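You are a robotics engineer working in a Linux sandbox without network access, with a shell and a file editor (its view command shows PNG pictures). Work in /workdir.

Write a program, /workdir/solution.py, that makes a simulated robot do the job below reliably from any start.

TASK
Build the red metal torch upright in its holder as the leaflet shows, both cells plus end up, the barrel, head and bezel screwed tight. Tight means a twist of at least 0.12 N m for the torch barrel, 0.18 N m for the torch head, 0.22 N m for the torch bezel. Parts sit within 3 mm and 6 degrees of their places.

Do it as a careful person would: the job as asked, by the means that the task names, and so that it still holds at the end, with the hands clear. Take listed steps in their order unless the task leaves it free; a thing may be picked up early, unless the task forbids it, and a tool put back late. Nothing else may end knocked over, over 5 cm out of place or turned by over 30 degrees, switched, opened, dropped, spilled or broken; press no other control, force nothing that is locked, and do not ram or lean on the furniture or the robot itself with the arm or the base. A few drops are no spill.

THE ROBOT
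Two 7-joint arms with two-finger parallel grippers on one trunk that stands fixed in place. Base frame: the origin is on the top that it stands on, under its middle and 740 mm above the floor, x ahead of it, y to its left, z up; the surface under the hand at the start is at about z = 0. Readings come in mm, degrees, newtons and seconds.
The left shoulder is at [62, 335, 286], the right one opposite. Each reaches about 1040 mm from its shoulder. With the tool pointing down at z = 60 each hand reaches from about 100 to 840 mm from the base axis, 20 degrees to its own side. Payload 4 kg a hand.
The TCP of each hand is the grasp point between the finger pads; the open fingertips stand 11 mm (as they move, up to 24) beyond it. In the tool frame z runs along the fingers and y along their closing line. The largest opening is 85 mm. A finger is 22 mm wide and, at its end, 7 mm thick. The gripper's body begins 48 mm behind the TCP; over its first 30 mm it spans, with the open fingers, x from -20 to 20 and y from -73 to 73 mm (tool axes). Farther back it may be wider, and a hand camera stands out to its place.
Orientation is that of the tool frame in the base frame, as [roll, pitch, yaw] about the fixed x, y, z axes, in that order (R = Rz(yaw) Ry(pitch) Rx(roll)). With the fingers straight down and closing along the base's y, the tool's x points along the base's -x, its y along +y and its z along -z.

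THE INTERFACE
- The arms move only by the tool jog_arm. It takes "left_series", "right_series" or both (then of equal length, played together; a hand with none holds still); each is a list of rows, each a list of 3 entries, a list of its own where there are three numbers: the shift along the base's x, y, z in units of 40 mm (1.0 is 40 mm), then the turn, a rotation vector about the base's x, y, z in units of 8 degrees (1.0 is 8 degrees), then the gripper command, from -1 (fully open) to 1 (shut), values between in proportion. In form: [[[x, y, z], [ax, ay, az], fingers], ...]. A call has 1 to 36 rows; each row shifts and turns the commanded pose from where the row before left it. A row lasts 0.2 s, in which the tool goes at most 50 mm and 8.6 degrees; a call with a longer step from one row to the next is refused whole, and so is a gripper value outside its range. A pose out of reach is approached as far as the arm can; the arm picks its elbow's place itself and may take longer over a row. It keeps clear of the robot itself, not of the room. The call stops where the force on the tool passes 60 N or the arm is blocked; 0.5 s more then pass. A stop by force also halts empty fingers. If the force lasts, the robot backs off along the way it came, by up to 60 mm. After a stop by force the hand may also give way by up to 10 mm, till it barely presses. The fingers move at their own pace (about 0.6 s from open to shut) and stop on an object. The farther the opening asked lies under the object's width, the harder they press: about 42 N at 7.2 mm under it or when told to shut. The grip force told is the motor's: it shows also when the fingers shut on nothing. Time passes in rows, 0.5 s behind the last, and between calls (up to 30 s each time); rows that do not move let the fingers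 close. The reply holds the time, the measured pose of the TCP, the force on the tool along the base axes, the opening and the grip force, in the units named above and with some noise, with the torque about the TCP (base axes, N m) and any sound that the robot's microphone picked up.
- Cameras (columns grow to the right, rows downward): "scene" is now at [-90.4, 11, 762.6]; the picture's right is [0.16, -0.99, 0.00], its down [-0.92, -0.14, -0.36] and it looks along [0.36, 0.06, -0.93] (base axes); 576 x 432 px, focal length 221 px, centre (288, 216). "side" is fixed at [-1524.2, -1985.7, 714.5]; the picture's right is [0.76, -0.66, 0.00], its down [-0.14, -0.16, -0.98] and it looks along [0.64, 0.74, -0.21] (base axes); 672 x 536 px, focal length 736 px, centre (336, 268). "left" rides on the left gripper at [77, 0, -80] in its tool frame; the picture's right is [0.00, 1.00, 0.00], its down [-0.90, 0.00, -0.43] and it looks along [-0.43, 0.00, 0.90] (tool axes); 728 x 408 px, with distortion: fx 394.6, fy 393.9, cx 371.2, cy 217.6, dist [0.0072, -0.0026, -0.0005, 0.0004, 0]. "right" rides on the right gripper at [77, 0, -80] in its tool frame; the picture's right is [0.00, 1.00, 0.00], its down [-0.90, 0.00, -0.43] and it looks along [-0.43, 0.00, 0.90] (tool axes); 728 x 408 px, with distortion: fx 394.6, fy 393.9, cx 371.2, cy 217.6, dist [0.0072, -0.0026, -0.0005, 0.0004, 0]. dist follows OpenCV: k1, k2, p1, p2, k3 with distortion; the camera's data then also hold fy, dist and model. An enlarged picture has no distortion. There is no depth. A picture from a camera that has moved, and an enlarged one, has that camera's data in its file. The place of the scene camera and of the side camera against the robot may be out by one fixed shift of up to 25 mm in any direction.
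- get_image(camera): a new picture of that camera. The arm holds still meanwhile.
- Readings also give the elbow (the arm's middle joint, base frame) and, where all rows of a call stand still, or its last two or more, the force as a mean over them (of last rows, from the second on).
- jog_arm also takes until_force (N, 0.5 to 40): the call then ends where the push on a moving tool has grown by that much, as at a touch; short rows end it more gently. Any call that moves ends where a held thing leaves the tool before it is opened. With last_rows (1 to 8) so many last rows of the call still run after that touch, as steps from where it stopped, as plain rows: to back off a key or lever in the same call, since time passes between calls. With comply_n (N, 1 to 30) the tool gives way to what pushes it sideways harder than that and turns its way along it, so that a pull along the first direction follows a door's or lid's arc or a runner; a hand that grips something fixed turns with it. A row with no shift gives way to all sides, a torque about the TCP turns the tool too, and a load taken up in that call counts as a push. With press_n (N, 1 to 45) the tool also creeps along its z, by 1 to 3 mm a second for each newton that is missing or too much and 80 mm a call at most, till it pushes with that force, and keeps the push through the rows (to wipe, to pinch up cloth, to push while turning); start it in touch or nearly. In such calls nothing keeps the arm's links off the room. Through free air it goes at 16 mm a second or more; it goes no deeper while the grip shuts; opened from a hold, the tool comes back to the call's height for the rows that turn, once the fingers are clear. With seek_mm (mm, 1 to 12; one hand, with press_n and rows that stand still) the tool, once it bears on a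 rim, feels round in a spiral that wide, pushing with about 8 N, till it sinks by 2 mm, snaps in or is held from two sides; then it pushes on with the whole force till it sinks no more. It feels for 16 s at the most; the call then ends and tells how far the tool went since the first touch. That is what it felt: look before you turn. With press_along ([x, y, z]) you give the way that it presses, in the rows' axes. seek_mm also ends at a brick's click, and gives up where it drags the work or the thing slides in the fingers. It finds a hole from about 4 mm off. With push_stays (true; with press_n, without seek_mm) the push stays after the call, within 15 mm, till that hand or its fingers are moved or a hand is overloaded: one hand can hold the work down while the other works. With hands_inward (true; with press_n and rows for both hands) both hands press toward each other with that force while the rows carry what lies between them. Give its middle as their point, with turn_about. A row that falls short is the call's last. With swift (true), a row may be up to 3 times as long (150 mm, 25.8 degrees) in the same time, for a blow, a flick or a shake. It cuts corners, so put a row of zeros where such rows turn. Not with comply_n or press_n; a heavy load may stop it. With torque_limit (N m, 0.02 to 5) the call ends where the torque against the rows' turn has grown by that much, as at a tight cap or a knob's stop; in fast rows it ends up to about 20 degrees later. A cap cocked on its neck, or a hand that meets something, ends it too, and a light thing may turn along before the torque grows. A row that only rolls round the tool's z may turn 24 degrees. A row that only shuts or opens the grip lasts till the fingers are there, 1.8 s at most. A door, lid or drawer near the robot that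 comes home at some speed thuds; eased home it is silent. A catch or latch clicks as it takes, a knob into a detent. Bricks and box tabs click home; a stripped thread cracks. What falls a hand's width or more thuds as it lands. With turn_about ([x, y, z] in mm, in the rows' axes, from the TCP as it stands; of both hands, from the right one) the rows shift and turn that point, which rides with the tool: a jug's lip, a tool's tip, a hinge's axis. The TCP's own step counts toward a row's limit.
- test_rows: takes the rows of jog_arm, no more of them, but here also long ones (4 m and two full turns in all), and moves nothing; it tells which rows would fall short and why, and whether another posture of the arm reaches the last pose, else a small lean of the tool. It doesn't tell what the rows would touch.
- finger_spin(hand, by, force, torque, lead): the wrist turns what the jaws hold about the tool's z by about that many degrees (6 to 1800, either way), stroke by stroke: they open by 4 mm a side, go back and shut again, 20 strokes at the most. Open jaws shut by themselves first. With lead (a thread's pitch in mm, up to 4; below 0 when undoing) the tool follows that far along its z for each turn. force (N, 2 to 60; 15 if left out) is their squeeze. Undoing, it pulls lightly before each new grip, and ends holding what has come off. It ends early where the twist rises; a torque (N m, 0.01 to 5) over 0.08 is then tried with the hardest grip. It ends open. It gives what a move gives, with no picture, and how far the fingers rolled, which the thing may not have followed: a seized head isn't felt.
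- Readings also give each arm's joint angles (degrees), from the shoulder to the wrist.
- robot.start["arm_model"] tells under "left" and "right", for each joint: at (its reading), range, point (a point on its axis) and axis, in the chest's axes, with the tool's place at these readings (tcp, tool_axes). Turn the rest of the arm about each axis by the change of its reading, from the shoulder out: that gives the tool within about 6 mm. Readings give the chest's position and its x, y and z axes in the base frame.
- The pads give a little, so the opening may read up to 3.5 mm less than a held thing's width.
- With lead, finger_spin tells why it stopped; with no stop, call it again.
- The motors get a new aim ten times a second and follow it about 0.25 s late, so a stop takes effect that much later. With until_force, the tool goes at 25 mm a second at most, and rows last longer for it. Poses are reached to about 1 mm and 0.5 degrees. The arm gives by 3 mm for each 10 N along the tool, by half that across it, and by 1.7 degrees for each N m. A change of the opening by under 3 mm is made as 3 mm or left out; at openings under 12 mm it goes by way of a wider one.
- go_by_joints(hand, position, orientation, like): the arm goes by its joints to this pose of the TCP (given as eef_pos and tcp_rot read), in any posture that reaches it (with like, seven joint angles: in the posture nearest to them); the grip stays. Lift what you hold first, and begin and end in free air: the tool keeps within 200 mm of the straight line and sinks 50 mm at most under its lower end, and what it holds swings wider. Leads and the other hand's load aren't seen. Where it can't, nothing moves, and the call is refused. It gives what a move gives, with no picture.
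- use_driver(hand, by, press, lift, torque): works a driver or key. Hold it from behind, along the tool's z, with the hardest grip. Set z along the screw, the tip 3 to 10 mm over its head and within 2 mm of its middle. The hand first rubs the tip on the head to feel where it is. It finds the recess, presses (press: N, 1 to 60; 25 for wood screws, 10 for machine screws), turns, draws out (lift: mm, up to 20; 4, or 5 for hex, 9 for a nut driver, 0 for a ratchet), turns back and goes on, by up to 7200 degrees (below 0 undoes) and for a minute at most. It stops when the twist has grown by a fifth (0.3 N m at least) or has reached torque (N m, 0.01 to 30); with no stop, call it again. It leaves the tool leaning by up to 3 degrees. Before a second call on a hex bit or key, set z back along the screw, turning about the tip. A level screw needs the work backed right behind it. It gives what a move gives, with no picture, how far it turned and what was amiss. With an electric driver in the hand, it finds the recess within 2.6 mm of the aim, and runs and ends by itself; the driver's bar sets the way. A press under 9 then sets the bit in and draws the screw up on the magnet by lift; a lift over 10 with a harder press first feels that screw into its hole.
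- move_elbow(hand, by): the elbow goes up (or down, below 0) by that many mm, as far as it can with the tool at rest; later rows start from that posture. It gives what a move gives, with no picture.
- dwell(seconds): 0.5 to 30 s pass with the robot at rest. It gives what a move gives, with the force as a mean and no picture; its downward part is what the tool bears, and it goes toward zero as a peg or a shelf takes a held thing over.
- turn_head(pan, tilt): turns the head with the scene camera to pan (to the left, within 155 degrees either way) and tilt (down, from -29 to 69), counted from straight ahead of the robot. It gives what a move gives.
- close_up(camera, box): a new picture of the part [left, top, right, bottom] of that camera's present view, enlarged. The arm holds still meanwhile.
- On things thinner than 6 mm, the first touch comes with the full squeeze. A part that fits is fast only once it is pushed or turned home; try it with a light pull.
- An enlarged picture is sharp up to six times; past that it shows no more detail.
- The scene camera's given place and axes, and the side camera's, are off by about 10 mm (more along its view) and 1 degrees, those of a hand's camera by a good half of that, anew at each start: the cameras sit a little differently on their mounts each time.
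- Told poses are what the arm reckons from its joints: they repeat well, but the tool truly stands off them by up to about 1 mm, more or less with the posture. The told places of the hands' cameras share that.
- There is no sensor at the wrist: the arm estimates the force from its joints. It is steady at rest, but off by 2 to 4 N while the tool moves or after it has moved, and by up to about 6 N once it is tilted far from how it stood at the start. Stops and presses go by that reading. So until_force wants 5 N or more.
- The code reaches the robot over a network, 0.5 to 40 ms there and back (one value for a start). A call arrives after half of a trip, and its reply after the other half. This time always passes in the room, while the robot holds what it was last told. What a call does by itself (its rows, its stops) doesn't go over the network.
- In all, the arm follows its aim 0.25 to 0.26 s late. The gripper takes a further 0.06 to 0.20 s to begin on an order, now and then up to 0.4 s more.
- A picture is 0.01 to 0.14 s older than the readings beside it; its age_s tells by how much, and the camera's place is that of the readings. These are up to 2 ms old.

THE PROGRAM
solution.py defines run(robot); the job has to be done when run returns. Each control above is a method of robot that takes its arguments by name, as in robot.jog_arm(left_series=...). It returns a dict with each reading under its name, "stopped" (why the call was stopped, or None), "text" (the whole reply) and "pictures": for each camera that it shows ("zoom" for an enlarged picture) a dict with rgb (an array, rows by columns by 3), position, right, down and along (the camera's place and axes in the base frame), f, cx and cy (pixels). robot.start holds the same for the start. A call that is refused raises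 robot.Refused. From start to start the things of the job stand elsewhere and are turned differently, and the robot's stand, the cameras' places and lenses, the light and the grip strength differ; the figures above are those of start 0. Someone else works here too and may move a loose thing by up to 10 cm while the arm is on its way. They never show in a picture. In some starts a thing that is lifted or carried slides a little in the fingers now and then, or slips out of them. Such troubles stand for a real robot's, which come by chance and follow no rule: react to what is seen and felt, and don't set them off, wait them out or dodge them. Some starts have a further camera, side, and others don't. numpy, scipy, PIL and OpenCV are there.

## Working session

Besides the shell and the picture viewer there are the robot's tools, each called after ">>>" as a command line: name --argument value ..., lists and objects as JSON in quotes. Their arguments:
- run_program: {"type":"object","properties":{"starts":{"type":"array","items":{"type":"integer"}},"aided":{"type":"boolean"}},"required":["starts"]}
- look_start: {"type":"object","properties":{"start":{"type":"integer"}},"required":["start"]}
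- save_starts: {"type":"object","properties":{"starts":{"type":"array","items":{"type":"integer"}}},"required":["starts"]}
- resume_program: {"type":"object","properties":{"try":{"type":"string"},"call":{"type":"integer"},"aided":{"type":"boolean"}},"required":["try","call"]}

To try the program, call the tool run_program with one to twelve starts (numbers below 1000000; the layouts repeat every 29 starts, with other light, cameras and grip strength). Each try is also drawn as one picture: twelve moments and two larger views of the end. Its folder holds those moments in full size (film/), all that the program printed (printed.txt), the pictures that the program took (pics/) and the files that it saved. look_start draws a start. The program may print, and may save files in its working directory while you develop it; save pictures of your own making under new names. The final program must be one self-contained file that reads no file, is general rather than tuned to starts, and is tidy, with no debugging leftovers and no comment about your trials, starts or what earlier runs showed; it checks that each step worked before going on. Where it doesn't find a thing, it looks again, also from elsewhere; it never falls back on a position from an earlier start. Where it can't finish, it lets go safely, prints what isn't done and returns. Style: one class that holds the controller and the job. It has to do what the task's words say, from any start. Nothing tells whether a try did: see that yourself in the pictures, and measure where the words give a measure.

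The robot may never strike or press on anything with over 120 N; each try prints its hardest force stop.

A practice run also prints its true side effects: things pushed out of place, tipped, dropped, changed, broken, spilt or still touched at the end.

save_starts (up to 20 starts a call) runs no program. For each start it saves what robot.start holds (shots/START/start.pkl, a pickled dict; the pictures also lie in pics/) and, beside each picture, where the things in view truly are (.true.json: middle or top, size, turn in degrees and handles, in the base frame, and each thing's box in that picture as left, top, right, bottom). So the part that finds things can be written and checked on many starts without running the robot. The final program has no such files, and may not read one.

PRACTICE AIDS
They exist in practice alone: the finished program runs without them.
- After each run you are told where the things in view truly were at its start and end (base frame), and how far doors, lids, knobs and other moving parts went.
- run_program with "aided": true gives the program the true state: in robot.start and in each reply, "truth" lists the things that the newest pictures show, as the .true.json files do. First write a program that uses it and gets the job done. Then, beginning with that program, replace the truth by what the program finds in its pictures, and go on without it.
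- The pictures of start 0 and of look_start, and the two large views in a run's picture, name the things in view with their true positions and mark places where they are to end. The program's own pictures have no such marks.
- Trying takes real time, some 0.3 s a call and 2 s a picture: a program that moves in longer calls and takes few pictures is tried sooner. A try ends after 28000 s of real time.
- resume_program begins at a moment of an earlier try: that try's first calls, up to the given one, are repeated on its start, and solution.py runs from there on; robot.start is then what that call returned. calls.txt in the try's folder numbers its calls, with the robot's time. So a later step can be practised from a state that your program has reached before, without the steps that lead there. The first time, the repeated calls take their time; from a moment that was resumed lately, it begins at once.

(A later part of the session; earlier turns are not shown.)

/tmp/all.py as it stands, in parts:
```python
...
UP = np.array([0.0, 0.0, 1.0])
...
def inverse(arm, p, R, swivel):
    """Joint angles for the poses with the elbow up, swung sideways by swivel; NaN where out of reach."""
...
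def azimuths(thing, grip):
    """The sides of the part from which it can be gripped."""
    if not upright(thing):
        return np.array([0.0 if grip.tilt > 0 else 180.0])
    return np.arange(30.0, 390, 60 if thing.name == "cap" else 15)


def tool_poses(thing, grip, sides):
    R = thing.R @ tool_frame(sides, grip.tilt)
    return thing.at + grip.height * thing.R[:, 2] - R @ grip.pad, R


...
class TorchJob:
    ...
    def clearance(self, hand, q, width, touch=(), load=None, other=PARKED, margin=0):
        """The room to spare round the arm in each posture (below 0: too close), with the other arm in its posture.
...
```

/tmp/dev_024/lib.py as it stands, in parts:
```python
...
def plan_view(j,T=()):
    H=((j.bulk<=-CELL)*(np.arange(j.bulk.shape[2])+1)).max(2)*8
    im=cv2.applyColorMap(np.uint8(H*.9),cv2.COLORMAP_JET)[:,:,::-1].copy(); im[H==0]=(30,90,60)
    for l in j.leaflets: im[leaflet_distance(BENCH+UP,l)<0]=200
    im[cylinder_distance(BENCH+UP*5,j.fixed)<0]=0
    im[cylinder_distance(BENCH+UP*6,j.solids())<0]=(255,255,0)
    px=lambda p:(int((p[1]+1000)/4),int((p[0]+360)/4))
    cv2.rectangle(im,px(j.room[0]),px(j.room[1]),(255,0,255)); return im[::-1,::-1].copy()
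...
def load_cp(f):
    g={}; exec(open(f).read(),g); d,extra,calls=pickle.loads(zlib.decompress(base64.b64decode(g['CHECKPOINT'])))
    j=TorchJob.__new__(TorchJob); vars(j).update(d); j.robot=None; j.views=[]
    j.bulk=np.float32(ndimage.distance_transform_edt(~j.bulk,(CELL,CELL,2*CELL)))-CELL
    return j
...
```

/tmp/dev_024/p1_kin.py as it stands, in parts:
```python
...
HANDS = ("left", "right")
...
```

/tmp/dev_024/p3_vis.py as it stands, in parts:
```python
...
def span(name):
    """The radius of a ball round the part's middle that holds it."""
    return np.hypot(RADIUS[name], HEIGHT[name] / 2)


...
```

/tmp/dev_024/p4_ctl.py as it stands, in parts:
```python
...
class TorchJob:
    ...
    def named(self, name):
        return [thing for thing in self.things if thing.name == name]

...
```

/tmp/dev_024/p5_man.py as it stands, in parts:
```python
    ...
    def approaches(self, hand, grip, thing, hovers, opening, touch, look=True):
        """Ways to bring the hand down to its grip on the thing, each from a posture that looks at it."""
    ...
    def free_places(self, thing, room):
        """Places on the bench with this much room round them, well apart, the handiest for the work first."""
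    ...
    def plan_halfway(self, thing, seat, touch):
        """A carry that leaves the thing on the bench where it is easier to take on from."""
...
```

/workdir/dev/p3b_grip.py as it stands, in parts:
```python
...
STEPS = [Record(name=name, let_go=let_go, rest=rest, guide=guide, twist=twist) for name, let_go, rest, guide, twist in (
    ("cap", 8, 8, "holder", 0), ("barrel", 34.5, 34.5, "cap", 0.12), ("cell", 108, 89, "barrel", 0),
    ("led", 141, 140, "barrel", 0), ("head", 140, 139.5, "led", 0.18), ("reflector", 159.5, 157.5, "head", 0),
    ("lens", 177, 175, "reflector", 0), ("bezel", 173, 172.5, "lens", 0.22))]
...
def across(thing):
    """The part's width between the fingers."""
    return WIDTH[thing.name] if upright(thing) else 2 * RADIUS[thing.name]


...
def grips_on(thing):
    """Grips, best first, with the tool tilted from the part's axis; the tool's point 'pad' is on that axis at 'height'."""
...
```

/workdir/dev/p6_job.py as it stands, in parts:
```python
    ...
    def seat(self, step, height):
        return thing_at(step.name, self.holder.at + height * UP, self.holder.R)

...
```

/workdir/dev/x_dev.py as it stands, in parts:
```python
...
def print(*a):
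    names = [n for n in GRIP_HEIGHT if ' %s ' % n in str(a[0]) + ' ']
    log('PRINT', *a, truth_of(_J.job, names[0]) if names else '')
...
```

```bash
cd /workdir; sed -n '/^\[263 /,/^\[319 /p' runs/028_start66/log.txt | cut -c1-170; cat dev/lib.py; cat dev/p1_kin.py
```

```text
[263 596] plan barrel left 24 88.03 73.84 seat
[272 618]    measure barrel [ 3.19 -5.41 -0.37] lean 0.0 fit 0.77 like -0.28
[277 622]    measure barrel [0.01 0.19 0.22] lean 0.0 fit 0.72 like -0.53
[282 630] gripped barrel p [159.   36.  112.7] F [0.  1.  1.1] T [-0.03 -0.05 -0.19] w 32.0 g 37.8
[283 630]    in hand [-2.24 -0.45  0.82] [-0.11 -0.57 -0.05] fit 0.70 32.00
[285 632]    in hand [ 1.7   0.61 -0.16] [-0.48  0.5  -0.22] fit 0.80 32.00
[289 639]    in hand [-0.46 -0.13  0.81] [-0.15  0.12 -0.07] fit 0.77 32.00
[290 639]    measure cap [ 0.26 -0.75 -0.76] lean 0.0 fit 0.99 like 1.25
[294 642]    in hand [ 4.05 -0.16  2.11] [-0.09  2.35 -0.04] fit 0.81 32.00
[299 648] lowered barrel [175.61 380.3   37.91] p [176.8 384.  150.3] F [0.7 1.8 1.4] T [-0.28  0.23  0.01] w 32.0 g 38.2
[300 665] sought (None, ["left joints allow a turn about the tool's z of: [140.0, -340.0]", 'the left tool went since the first touch: [-1.0, 2.9, -0.5]']) [174.69 381.25
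[302 668] lowered barrel [175.02 381.8   37.67] p [175.9 387.2 150. ] F [ 0.3  1.7 -0.1] T [-0.36 -0.05 -0.12] w 32.0 g 37.8
[304 668] PRINT the barrel does not go into its place [([174.0, 383.0], 47.0, 176.0, 2)]
[304 668] checkpoint 304
[312 680] set down barrel [167.65 664.52  29.61] p [164.2 666.3 142. ] F [-0.1  0.4  0.8] T [ 0.21  0.16 -0.01] w 32.0 g 37.4
[314 682] plan barrel left 24 88.03 57.88 seat
[317 687]    measure barrel [ 4.76 -3.21  0.  ] lean 0.0 fit 0.46 like 1.35
[319 687] PRINT the barrel is not where it was [([171.0, 662.0], 27.0, -109.0, 0)]
import glob, pickle, sys, time
open('/tmp/all.py','w').write(''.join(open(f).read() for f in sorted(glob.glob('/workdir/dev/p[0-9]*.py'))))
exec(compile(open('/tmp/all.py').read(),'/tmp/all.py','exec'))
sys.path.insert(0,'/workdir/dev'); import geo, os
if os.path.exists('/tmp/a.png'): os.remove('/tmp/a.png')
def log(*a): pass
def keep(*a): pass
np.set_printoptions(precision=2, suppress=True, linewidth=170)
def corrected(told,c): return Record(**{**vars(told),'told':told,'at':told.at+told.axes@c[:3],'axes':told.axes@Rotation.from_rotvec(c[3:],degrees=True).as_matrix()})
def recorrect(p,c):
    q=Record(**vars(p)); k=corrected(p.told,np.array(c,float)); q.at=k.at;q.axes=k.axes; return q
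def back(p,uv,z):
    d=np.c_[(uv-p.centre)/p.focal,np.ones(len(uv))]@p.axes.T
    return p.at+d*((z-p.at[2])/d[:,2:])
def hcat(ims,f,cols=None):
    cols=cols or len(ims); H=max(i.shape[0] for i in ims);W=max(i.shape[1] for i in ims)
    ims=[np.pad(i,((0,H-i.shape[0]+2),(0,W-i.shape[1]+2),(0,0))) for i in ims]
    while len(ims)%cols: ims.append(ims[0]*0)
    cv2.imwrite(f,np.vstack([np.hstack(ims[k:k+cols]) for k in range(0,len(ims),cols)])[:,:,::-1])
def plane(p,O,U,V,ur,vr,s,g=5,gamma=.6):
    O,U,V=map(lambda a:np.array(a,float),(O,U,V))
    u,v=np.meshgrid(np.arange(ur[0],ur[1],s),np.arange(vr[1],vr[0],-s))
    im=sample(p.rgb,project(p,O+u[...,None]*U+v[...,None]*V))
    im=(255*(im/255.)**gamma).astype(np.uint8); ov=im.copy()
    for a in np.arange(np.ceil(ur[0]/g)*g,ur[1],g): x=int(round((a-ur[0])/s)); cv2.line(ov,(x,0),(x,im.shape[0]),(255,0,255),1)
    for a in np.arange(np.ceil(vr[0]/g)*g,vr[1],g): y=int(round((vr[1]-a)/s)); cv2.line(ov,(0,y),(im.shape[1],y),(255,0,255),1)
    im=cv2.addWeighted(im,.7,ov,.3,0)
    for a in np.arange(np.ceil(ur[0]/g/2)*g*2,ur[1],g*2): cv2.putText(im,'%d'%a,(int((a-ur[0])/s)-8,10),0,.35,(255,255,0))
    for a in np.arange(np.ceil(vr[0]/g/2)*g*2,vr[1],g*2): cv2.putText(im,'%d'%a,(0,int((vr[1]-a)/s)+3),0,.35,(255,255,0))
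    return im
SHORT={'barrel peg':'peg','led holder':'led','round cell':'cell','round lens':'lens','tail cap':'cap','torch barrel':'barrel','torch bezel':'bezel','torch head':'head','wide reflector':'reflector','holder':'holder'}
def from_truth(t,name=None):
    n=SHORT[name or t['name']]; c=np.array(t['centre'],float); R=turns(UP,t.get('yaw',0)+(30 if n=='cap' else 0))
    R2=R@turns([0,1,0],t.get('tilt',0))
    if t.get('tilt',0)>45: return Record(name=n,at=c-HEIGHT[n]/2*R2[:,2],R=R2)
    return Record(name=n,at=c*[1,1,0]+(UP*8 if n=='barrel' else 0),R=R)
def overlay(p,things,crop=True,size=400,others=()):
    im=(255*(p.rgb/255.)**.7).astype(np.uint8); U=[]
    for t in things:
        P,_=edges(t,p,others); uv=project(p,P@t.R.T+t.at); U.append(uv)
    if crop:
        uv=np.vstack(U); c=(uv.max(0)+uv.min(0))/2; s=size/((uv.max(0)-uv.min(0)).max()*1.25)
        im=cv2.warpAffine(im,np.c_[s*np.eye(2),size/2-s*c],(size,size),flags=cv2.INTER_CUBIC); U=[s*(u-c)+size/2 for u in U]
    for uv in U:
        for u,v in uv: cv2.circle(im,(int(u*16),int(v*16)),14,(255,0,255),-1,cv2.LINE_AA,4)
    if things and hasattr(things[0],'fit'): cv2.putText(im,'%s %.2f'%(things[0].name,things[0].fit),(3,14),0,.5,(255,255,0))
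    return im
DATA={9:'008_start9',14:'007_start14',8:'007_start8',2:'007_start2',**{s:'010_start%d'%s for s in (0,3,11,15,17,21,23,27)}}
def views(s):
    v=pickle.load(open(f'/workdir/runs/{DATA[s]}/views.pkl','rb')); return v if isinstance(v,list) else v[0]
def true_things(s):
    T=[from_truth(t) for t in geo.truth(s) if t['name'] in SHORT]
    sh={8:400,17:600,27:300,15:50,12:400,26:400}
    return T
HOLDER={9:(175,-20),14:(175,-320),8:(175,380),2:(175,-20),0:(175,-20),3:(175,-20),11:(175,-20),15:(175,30),17:(175,580),21:(125,20),23:(175,-320),27:(175,280)}
def true_things(s):
    return [from_truth(t) for t in geo.truth(s) if t['name'] in SHORT]+[thing_at('holder',(*HOLDER[s],0))]
def show(p,found):
    im=p.rgb.copy()
    for t in found:
        P,_=edges(t,p); uv=project(p,P@t.R.T+t.at)
        for u in uv[::3]: cv2.circle(im,tuple(int(a) for a in u),0,(255,0,255),-1)
        u=project(p,on_axis(t,1)); cv2.putText(im,'%s %.1f %d'%(t.name,t.fit,t.score/100),(int(u[0])+10,int(u[1])-16),0,.4,(255,255,0))
    return im
def job(s):
    j=TorchJob(Record(start=geo.start(s))); j.stood=np.vstack([j.robot_balls(h) for h in HANDS]+[[*MAST[2][:3],70]]); j.views=views(s); return j
def plan_view(j,T=()):
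    H=((j.bulk<=-CELL)*(np.arange(j.bulk.shape[2])+1)).max(2)*8
    im=cv2.applyColorMap(np.uint8(H*.9),cv2.COLORMAP_JET)[:,:,::-1].copy(); im[H==0]=(30,90,60)
    for l in j.leaflets: im[leaflet_distance(BENCH+UP,l)<0]=200
    im[cylinder_distance(BENCH+UP*5,j.fixed)<0]=0
    im[cylinder_distance(BENCH+UP*6,j.solids())<0]=(255,255,0)
    px=lambda p:(int((p[1]+1000)/4),int((p[0]+360)/4))
    cv2.rectangle(im,px(j.room[0]),px(j.room[1]),(255,0,255)); return im[::-1,::-1].copy()
import zlib, base64
def rd(*a): return ''
def load_cp(f):
    g={}; exec(open(f).read(),g); d,extra,calls=pickle.loads(zlib.decompress(base64.b64decode(g['CHECKPOINT'])))
    j=TorchJob.__new__(TorchJob); vars(j).update(d); j.robot=None; j.views=[]
    j.bulk=np.float32(ndimage.distance_transform_edt(~j.bulk,(CELL,CELL,2*CELL)))-CELL
    return j
def kept(run,ks=None,size=300,cols=5,name=None):
    ims=[]
    for f in sorted(glob.glob(glob.glob('/workdir/runs/%s*'%run)[0]+'/k*.pkl')):
        k=int(f[-7:-4]); p,T,c,tag=pickle.load(open(f,'rb'))
        if (ks is None or c in ks) and (name is None or T[0].name==name):
            im=overlay(p,T,size=size,others=tag); cv2.putText(im,'k%d call %d'%(k,c),(3,30),0,.5,(255,255,0)); ims.append(im)
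    hcat(ims,'/tmp/a.png',min(cols,len(ims)))
def kload(run,call):
    for f in sorted(glob.glob(glob.glob('/workdir/runs/%s*'%run)[0]+'/k*.pkl')):
        p,T,c,tag=pickle.load(open(f,'rb'))
        if c==call: return p,T[0],tag
_idx={}
def kget(run,call):
    d=glob.glob('/workdir/runs/%s*'%run)[0]; fs=sorted(glob.glob(d+'/k*.pkl'),key=lambda f:int(f.split('/k')[-1][:-4]))
    lo,hi=0,len(fs)-1
    while lo<hi:
        mid=(lo+hi)//2
        if pickle.load(open(fs[mid],'rb'))[2]<call: lo=mid+1
        else: hi=mid
    p,T,c,tag=pickle.load(open(fs[lo],'rb')); return p,T[0],tag
def kshow(items,size=300,cols=4):
    ims=[]
    for run,call in items:
        p,t,tag=kget(run,call); im=overlay(p,[t],size=size,others=tag); cv2.putText(im,'%s@%d'%(run[-2:],call),(3,30),0,.5,(255,255,0)); ims.append(im)
    hcat(ims,'/tmp/a.png',cols)
UP = np.array([0.0, 0.0, 1.0])
HANDS = ("left", "right")
OTHER = {"left": "right", "right": "left"}


class Setback(Exception):
    """A step did not work; it may be tried again."""


# ---------------------------------------------------------------- geometry

def unit(v):
    return v / (np.linalg.norm(v, axis=-1, keepdims=True) + 1e-12)


def turns(axis, degrees):
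    """Rotation matrices about one unit axis, for an angle or an array of them."""
    a = np.radians(degrees)[..., None, None]
    x, y, z = axis
    k = np.array([[0, -z, y], [z, 0, -x], [-y, x, 0]])
    return np.eye(3) + np.sin(a) * k + (1 - np.cos(a)) * (k @ k)


def tool_frame(yaw, tilt):
    """Fingers down and closing level, the camera's side toward yaw, the tips swung that way by tilt."""
    return turns(UP, yaw) @ np.diag([1.0, -1.0, -1.0]) @ turns([0, 1, 0], tilt)


def grid(*axes):
    """Every combination of the given values, as one flat array for each."""
    return [a.ravel() for a in np.meshgrid(*[np.asarray(a, float) for a in axes], indexing="ij")]


def cylinder(foot, top, radius):
    foot, top = np.array(foot, float), np.array(top, float)
    return np.r_[(foot + top) / 2, unit(top - foot), np.linalg.norm(top - foot) / 2, radius]


def cylinder_distance(points, cylinders):
    """Signed distance from each point to the nearest of the cylinders."""
    best = np.full(points.shape[:-1], 1e4, np.float32)
    for c in np.float32(cylinders):
        d = points - c[:3]
        along = d @ c[3:6]
        across = np.sqrt(np.maximum(np.einsum("...i,...i", d, d) - along ** 2, 0)) - c[7]
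        along = np.abs(along) - c[6]
        outside = np.hypot(np.maximum(along, 0), np.maximum(across, 0))
        best = np.minimum(best, outside + np.minimum(np.maximum(along, across), 0))
    return best


# ---------------------------------------------------------------- the arms

def arm_from(model, chest):
    """The arm's joints with all readings at zero, in the base frame."""
    R, t = np.eye(3), np.zeros(3)
    points, axes = [], []
    for point, axis, at in zip(model["point"], model["axis"], model["at"]):
        point, axis = np.array(point), unit(np.array(axis))
        points.append(R @ point + t + chest)
        axes.append(np.round(R @ axis))
        back = turns(axis, -at)
        t, R = R @ (point - back @ point) + t, R @ back
    points, tcp = np.array(points), R @ np.array(model["tcp"]) + t + chest
    low, high = np.array(model["range"], float).T
    return Record(points=points, axes=np.array(axes), tcp=tcp, low=low, high=high,
                  tool=np.round(R @ np.array(model["tool_axes"]).T), shoulder=np.r_[points[0, :2], points[1, 2]],
                  upper=points[3, 2] - points[1, 2], fore=points[5, 2] - points[3, 2], hand=tcp[2] - points[5, 2])


def forward(arm, q):
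    """TCP, tool axes, joint points and joint axes for each row of joint angles."""
    q = np.atleast_2d(q)
    R, t = np.tile(np.eye(3), (len(q), 1, 1)), np.zeros((len(q), 3))
    points, axes = [], []
    for k in range(7):
        points.append(R @ arm.points[k] + t)
        axes.append(R @ arm.axes[k])
        R = R @ turns(arm.axes[k], q[:, k])
        t = points[-1] - R @ arm.points[k]
    return R @ arm.tcp + t, R @ arm.tool, np.stack(points, 1), np.stack(axes, 1)


def follow(arm, q, p, R, steps=3):
    """The least joint motion from q to the poses, as a jog makes it; NaN where they are out of reach."""
    lost = np.isnan(q[:, 0])
    q = np.nan_to_num(q)
    for step in range(steps + 1):
        at, frame, points, axes = forward(arm, q)
        off = np.hstack([(p - at) / 300, Rotation.from_matrix(R @ frame.transpose(0, 2, 1)).as_rotvec()])
        if step < steps:
            J = np.concatenate([np.cross(axes, at[:, None] - points) / 300, axes], 2)
            gain = np.linalg.solve(J.transpose(0, 2, 1) @ J + 1e-5 * np.eye(6), off[..., None])
            q = q + np.clip(np.degrees((J @ gain)[..., 0]), -25, 25)
    q[lost | (np.linalg.norm(off, axis=1) > 0.002) | (joint_room(arm, q) < 0)] = np.nan
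    return q


def joint_room(arm, q):
    """Degrees left to the nearest joint limit, beyond a reserve."""
    return (np.minimum(q - arm.low, arm.high - q) - [8, 8, 8, 3, 8, 3, 6]).min(-1)


def ball_joint(R, small):
    """Angles about z, y and z that make R, with the one at index small within a quarter turn."""
    a = np.degrees(np.stack([np.arctan2(R[:, 1, 2], R[:, 0, 2]), np.arccos(np.clip(R[:, 2, 2], -1, 1)),
                             np.arctan2(R[:, 2, 1], -R[:, 2, 0])], 1))
    return np.where(np.abs(a[:, [small]]) > 90, a * [1, -1, 1] + [180, 0, 180], a)


def inverse(arm, p, R, swivel):
    """Joint angles for the poses with the elbow up, swung sideways by swivel; NaN where out of reach."""
    d = p - arm.hand * R[:, :, 2] - arm.shoulder
    n, d = np.clip(np.linalg.norm(d, axis=1), 200, arm.upper + arm.fore - 1), unit(d)
    up = unit(UP - d * d[:, 2:])
    side, s = np.cross(up, d), np.radians(swivel)[:, None]
    up, side = np.cos(s) * up + np.sin(s) * side, np.cos(s) * side - np.sin(s) * up
    lift = np.arccos((arm.upper ** 2 + n ** 2 - arm.fore ** 2) / (2 * arm.upper * n))[:, None]
    bend = 180 - np.degrees(np.arccos((arm.upper ** 2 + arm.fore ** 2 - n ** 2) / (2 * arm.upper * arm.fore)))
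    z = np.cos(lift) * d + np.sin(lift) * up
    upper = np.stack([np.cross(side, z), side, z], 2)
    wrist = (upper @ turns([0, 1, 0], bend)).transpose(0, 2, 1) @ R @ arm.tool.T
    q = np.hstack([ball_joint(upper, 2), bend[:, None], ball_joint(wrist, 0)])
    return follow(arm, (q * arm.axes.sum(1) + 180) % 360 - 180, p, R, 4)


def tip_length(width):
    """How far the fingertips stand beyond the TCP at this opening."""
    return np.sqrt(57.15 ** 2 - (width / 2 - 5) ** 2) - 32.2


def finger_balls(width):
    """Balls (x, y, z, radius) in the tool frame that fill the two finger pads."""
    tip, y = tip_length(width), width / 2
    return np.array([(x, side * (y + r), tip - back, r) for side in (-1, 1)
                     for back, r, xs in ((3.7, 3.7, (-7.5, 0, 7.5)), (11, 4, (-7.5, 0, 7.5)),
                                         (20, 6, (-6, 6)), (31, 7, (-6, 6))) for x in xs])


def body_balls(width):
    """Balls that fill the gripper's linkage and body, its camera and the wrist."""
    tip, y = tip_length(width), width / 2
    balls = [(79, 0, -93, 25), (-41, 0, -88, 23), (-41, 0, -110, 23), (0, 0, -105, 42), (0, 0, -140, 42),
             (0, 0, -175, 42), (0, 0, -215, 43), (0, 0, -260, 52)]
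    for side in (-1, 1):
        balls += [(55, side * 20, -148, 31), (0, side * 18, -69, 23), (0, side * 52, -68, 22),
                  (0, side * (y + 54) / 2, (tip - 112) / 2, 22)]
        balls += [(x, side * (y + 19), tip - 45, 14) for x in (-6, 6)]
    return np.array(balls, float)


def link_balls(points):
    """Centres (for each posture) and radii of balls that fill the upper arm and the forearm."""
    shoulder, elbow, wrist = points[:, [1]], points[:, [3]], points[:, [5]]
    upper, fore = np.linspace(0, 1, 8)[:, None], np.linspace(0, 1, 7)[1:, None]
    centres = np.concatenate([shoulder + upper * (elbow - shoulder), elbow + fore * (wrist - elbow)], 1)
    return centres, np.array([64, 58, 50, 50, 50, 50, 58, 64, 56, 48, 44, 44, 46, 56.0])


PARKED = np.array([0, -8, 0, 32, 0, 95, 0.0])
MAST = [cylinder((0, 0, 0), (0, 0, 85), 54), cylinder((-10, 0, 100), (-165, 0, 740), 18),
        cylinder((-165, 0, 700), (-165, 0, 950), 110)]
MAST += [cylinder((x, 0, 82), (x, 0, 120), 39) for x in (-88, -45, 0, 42)]
```

View /workdir/runs/028_start65/film.png

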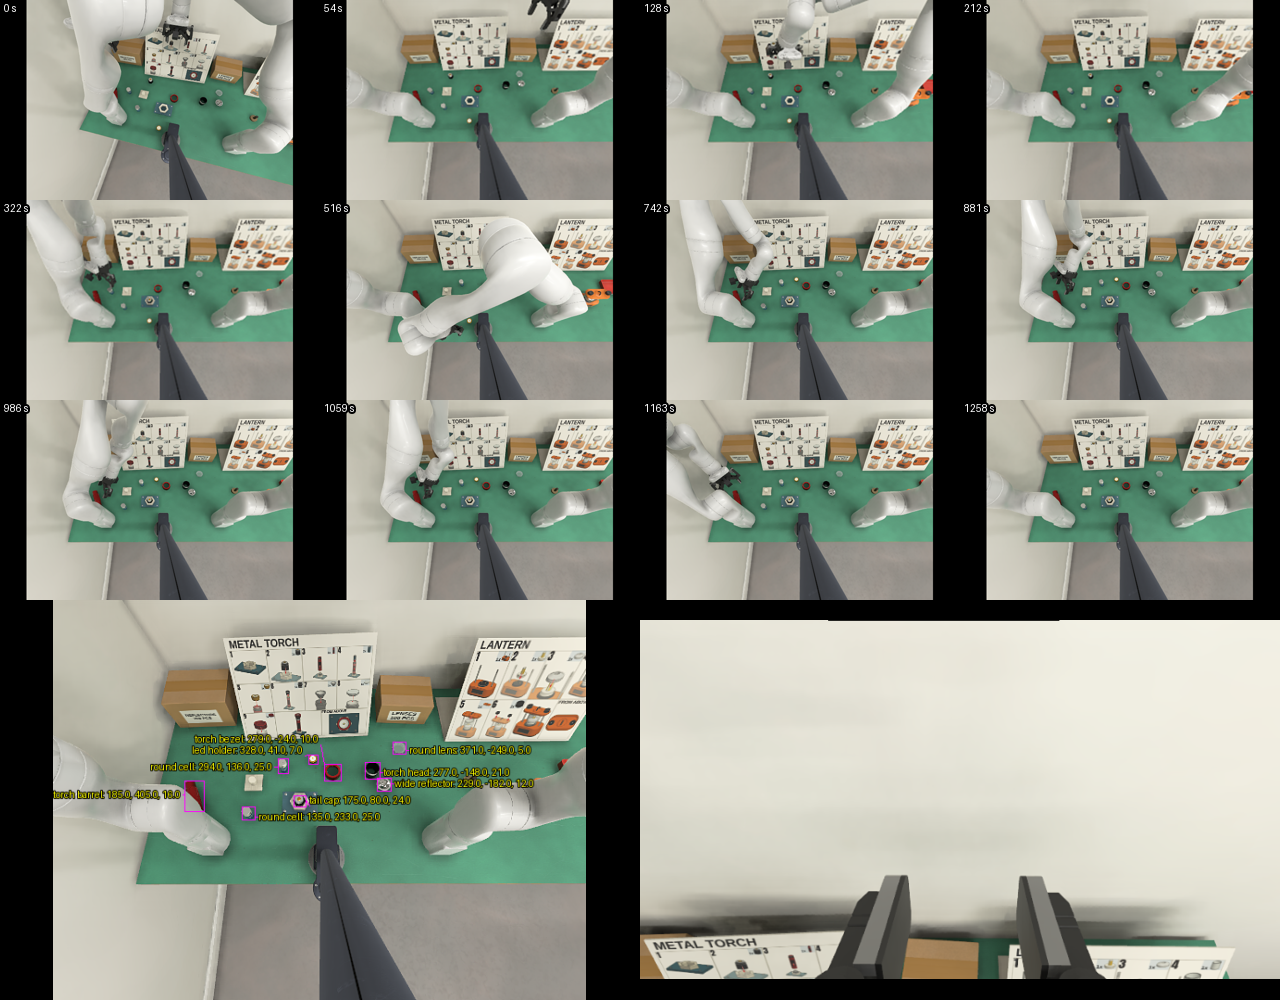

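```bash
cd /workdir/dev; cat > /tmp/t1.py <<'EOF'
exec(open('/workdir/dev/lib.py').read())
j=load_cp('/workdir/runs/028_start65/cp_246.txt')
b=j.named('barrel')[0]; print(b.at,b.R[:,2], j.room, j.bench)
for g in grips_on(b):
    out=[]
    for hand in HANDS:
        for gap in (14,7):
            for look in (True,False):
                out.append(len(j.approaches(hand,g,b,(60,20),across(b)+gap,[b],look)))
    if any(out): print(g.tilt,g.height,g.pad,out)
im=plan_view(j); cv2.imwrite('/tmp/a.png',cv2.resize(im[:,:,::-1],None,fx=2,fy=2,interpolation=0))
t=time.time(); seat=j.seat(STEPS[1],STEPS[1].let_go); print(j.plan_halfway(b,seat,j.stack), time.time()-t)
print(j.free_places(b,span('barrel')+15), j.free_places(b, 42))
EOF
python3 /tmp/t1.py; grep -n "plan barrel\|no hand" ../runs/02[48]_start36/log.txt | cut -c1-160
```

```text
[236.93 428.9   14.54] [-0.91 -0.41  0.  ] (array([-251., -964.]), array([533.21, 532.  ])) [[ -64.   -964.  ]
 [ 604.74  532.  ]]
110.0 46.400000000000006 [ 0.    0.   13.61] [0, 4, 0, 4, 0, 0, 0, 0]
-110.0 46.400000000000006 [ 0.    0.   13.61] [0, 6, 0, 6, 0, 0, 0, 0]
110.0 46.400000000000006 [ 0.    0.   18.94] [0, 4, 0, 4, 0, 0, 0, 0]
-110.0 46.400000000000006 [ 0.    0.   18.94] [0, 6, 0, 6, 0, 0, 0, 0]
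None 55.492313385009766
[array([ 56., 168.,   0.]), array([ 136., -152.,    0.]), array([184., -56.,   0.]), array([  56., -168.,    0.]), array([ 168., -216.,    0.]), array([104., -88.,   0.]), array([264., 344.,   0.]), array([344., 376.,   0.])] [array([264.,  72.,   0.]), array([200., -24.,   0.]), array([ 56., 168.,   0.]), array([168., 184.,   0.]), array([328., -88.,   0.]), array([328., 184.,   0.]), array([ 168., -120.,    0.]), array([ 344., -168.,    0.])]
../runs/024_start36/log.txt:48:[228 536] PRINT no hand can take the barrel to its place [([185.0, 405.0], 0.0, -155.0, 90)]
../runs/024_start36/log.txt:51:[244 604] PRINT no hand can take the barrel to its place [([185.0, 405.0], 0.0, -155.0, 90)]
../runs/024_start36/log.txt:54:[251 658] plan barrel left 110.00 46.40 150.68 [142.  -56.   16.5]
../runs/024_start36/log.txt:64:[287 742] plan barrel right 55.00 69.60 64.49 [296.  40.   0.]
../runs/024_start36/log.txt:73:[321 808] plan barrel right 0 86.00 9.83 seat
../runs/028_start36/log.txt:32:[172 419] plan barrel left -110.00 69.60 81.07 [158.99 -97.01  16.5 ]
../runs/028_start36/log.txt:42:[215 515] plan barrel left 70.00 69.60 47.23 [296. 120.   0.]
../runs/028_start36/log.txt:51:[242 563] plan barrel left 0 86.00 7.05 seat
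```

```bash
cd /workdir/dev; cat > /tmp/t2.py <<'EOF'
src=open('/workdir/dev/lib.py').read().replace("exec(compile(open('/tmp/all.py').read(),","exec(compile(open('/tmp/all.py').read().replace('spare[good] = np.min(gaps, 0)','spare[good] = np.min(gaps, 0); self.gaps=np.array(gaps)'),")
exec(src)
j=load_cp('/workdir/runs/028_start65/cp_246.txt')
b=j.named('barrel')[0]
print(j.arms['left'].low,j.arms['left'].high)
print('body-upper tips-upper body-fore | tips:room other | body:room other | links: room other')
for hand in HANDS:
  for g in sorted(grips_on(b),key=lambda g:(g.tilt,g.height)):
    if g.cost>=abs(abs(g.tilt)-55)/2+10*(g.tilt<0)+200*abs(g.height/116-.6)+40: continue
    sw=np.array([0,-25,25,-50,50.]); low,R=tool_poses(b,g,np.repeat(azimuths(b,g),5))
    s='%s %d %d'%(hand,g.tilt,g.height)
    for up in (0,75):
        q=inverse(j.arms[hand],low+up*UP,R,sw); ok=~np.isnan(q[:,0])
        if not ok.any(): s+=' | no IK'; continue
        c=j.clearance(hand,q[ok],47,[b]); k=c.argmax(); s+=' | sw%d %s'%(sw[ok][k],np.minimum(j.gaps[:,k],99).astype(int))
    print(s)
EOF
python3 /tmp/t2.py
```

```text
[-175. -126. -175.    2. -175. -117. -175.] [175. 126. 175. 145. 175. 117. 175.]
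body-upper tips-upper body-fore | tips:room other | body:room other | links: room other
left -110 46 | sw-50 [87 99 99 52 99 18 99  5 99] | sw-50 [67 99 99 77 99 22 99  5 99]
left -110 69 | no IK | sw0 [49 99 99 61 99 31 99 15 99]
left -110 87 | no IK | no IK
left -90 46 | no IK | no IK
left -90 69 | no IK | no IK
left -90 87 | no IK | no IK
left -70 46 | no IK | no IK
left -70 69 | no IK | no IK
left -70 87 | no IK | no IK
left -55 46 | no IK | no IK
left -55 69 | no IK | no IK
left -55 87 | no IK | no IK
left 40 46 | no IK | no IK
left 40 69 | no IK | no IK
left 40 87 | no IK | no IK
left 55 46 | no IK | no IK
left 55 69 | no IK | no IK
left 55 87 | no IK | no IK
left 70 46 | no IK | no IK
left 70 69 | no IK | no IK
left 70 87 | no IK | no IK
left 90 46 | no IK | no IK
left 90 69 | no IK | no IK
left 90 87 | no IK | no IK
left 110 46 | sw-50 [75 99 99 52 99 18 99  5 99] | sw-50 [29 99 99 77 99 24 99  5 99]
left 110 69 | no IK | sw25 [ 16  99  99  61  99   9  99 -68  99]
left 110 87 | no IK | no IK
left 130 46 | sw-25 [ 99  99  99  53  99  -9  99 -38  99] | sw-50 [ 64  99  99  74  99  -9  99 -34  99]
left 130 69 | sw-50 [ 91  99  99  53  99   0  99 -25  99] | sw-50 [ 47  99  99  62  99   0  99 -25  99]
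left 130 87 | sw-50 [ 79  99  99  45  99   7  99 -17  99] | sw-50 [ 32  99  99  45  99   7  99 -17  99]
right -110 46 | no IK | no IK
right -110 69 | no IK | no IK
right -110 87 | no IK | no IK
right -90 46 | no IK | no IK
right -90 69 | no IK | no IK
right -90 87 | sw-50 [ 99  99  99  43  99  -9 -27   0 -27] | no IK
right -70 46 | sw-50 [ 99  99  99  52  99 -49 -78 -45 -89] | sw-50 [ 99  99  99  76  99 -20 -67  29 -71]
right -70 69 | sw-50 [  99   99   99   52   99  -71  -99  -45 -104] | sw-50 [ 99  99  99  53  99 -36 -89  29 -93]
right -70 87 | sw0 [  99   99   99   36   99  -79 -114  -45 -109] | sw-50 [  99   99   99   36   99  -50 -106   29 -109]
right -55 46 | sw-50 [  99   99   99   53   99  -96  -93  -83 -109] | sw-50 [  99   99   99   71   99  -64 -108   -7 -110]
right -55 69 | sw-50 [ 99  99  99  48  99 -87 -86 -69 -86] | sw0 [  99   99   99   48   99  -74 -117   -7  -88]
right -55 87 | sw0 [ 99  99  99  30  99 -85 -75 -52 -70] | sw0 [  99   99   99   30   99  -85 -107   -3  -71]
right 40 46 | sw0 [ 99  99  99  52  99 -86 -30 -30 -30] | sw0 [ 99  99  99  66  99 -86 -78 -28 -47]
right 40 69 | sw0 [ 99  99  99  43  99 -82 -16 -11 -10] | sw0 [ 99  99  99  43  99 -82 -64  -6 -24]
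right 40 87 | sw0 [ 99  99  99  26  99 -85  -4 -19   5] | sw0 [ 99  99  99  26  99 -85 -51  -8  -7]
right 55 46 | sw-50 [  99   99   99   53   99  -96  -93  -83 -109] | sw-50 [  99   99   99   71   99  -76 -108   -7 -110]
right 55 69 | sw-50 [ 99  99  99  48  99 -87 -86 -69 -87] | sw0 [  99   99   99   48   99  -86 -117   -7  -88]
right 55 87 | sw0 [ 99  99  99  30  99 -85 -75 -52 -70] | sw0 [  99   99   99   30   99  -85 -107   -3  -71]
right 70 46 | sw-50 [ 99  99  99  52  99 -49 -78 -45 -89] | sw-50 [ 99  99  99  76  99 -44 -67  29 -71]
right 70 69 | sw-50 [  99   99   99   52   99  -71  -99  -45 -104] | sw-50 [ 99  99  99  53  99 -67 -89  29 -93]
right 70 87 | sw0 [  99   99   99   36   99  -84 -114  -45 -109] | sw-50 [  99   99   99   36   99  -84 -106   29 -109]
right 90 46 | no IK | no IK
right 90 69 | no IK | no IK
right 90 87 | sw0 [ 99  99  85  43  99 -46 -27   0 -29] | no IK
right 110 46 | no IK | no IK
right 110 69 | no IK | no IK
right 110 87 | no IK | no IK
right 130 46 | no IK | no IK
right 130 69 | no IK | no IK
right 130 87 | no IK | no IK
```

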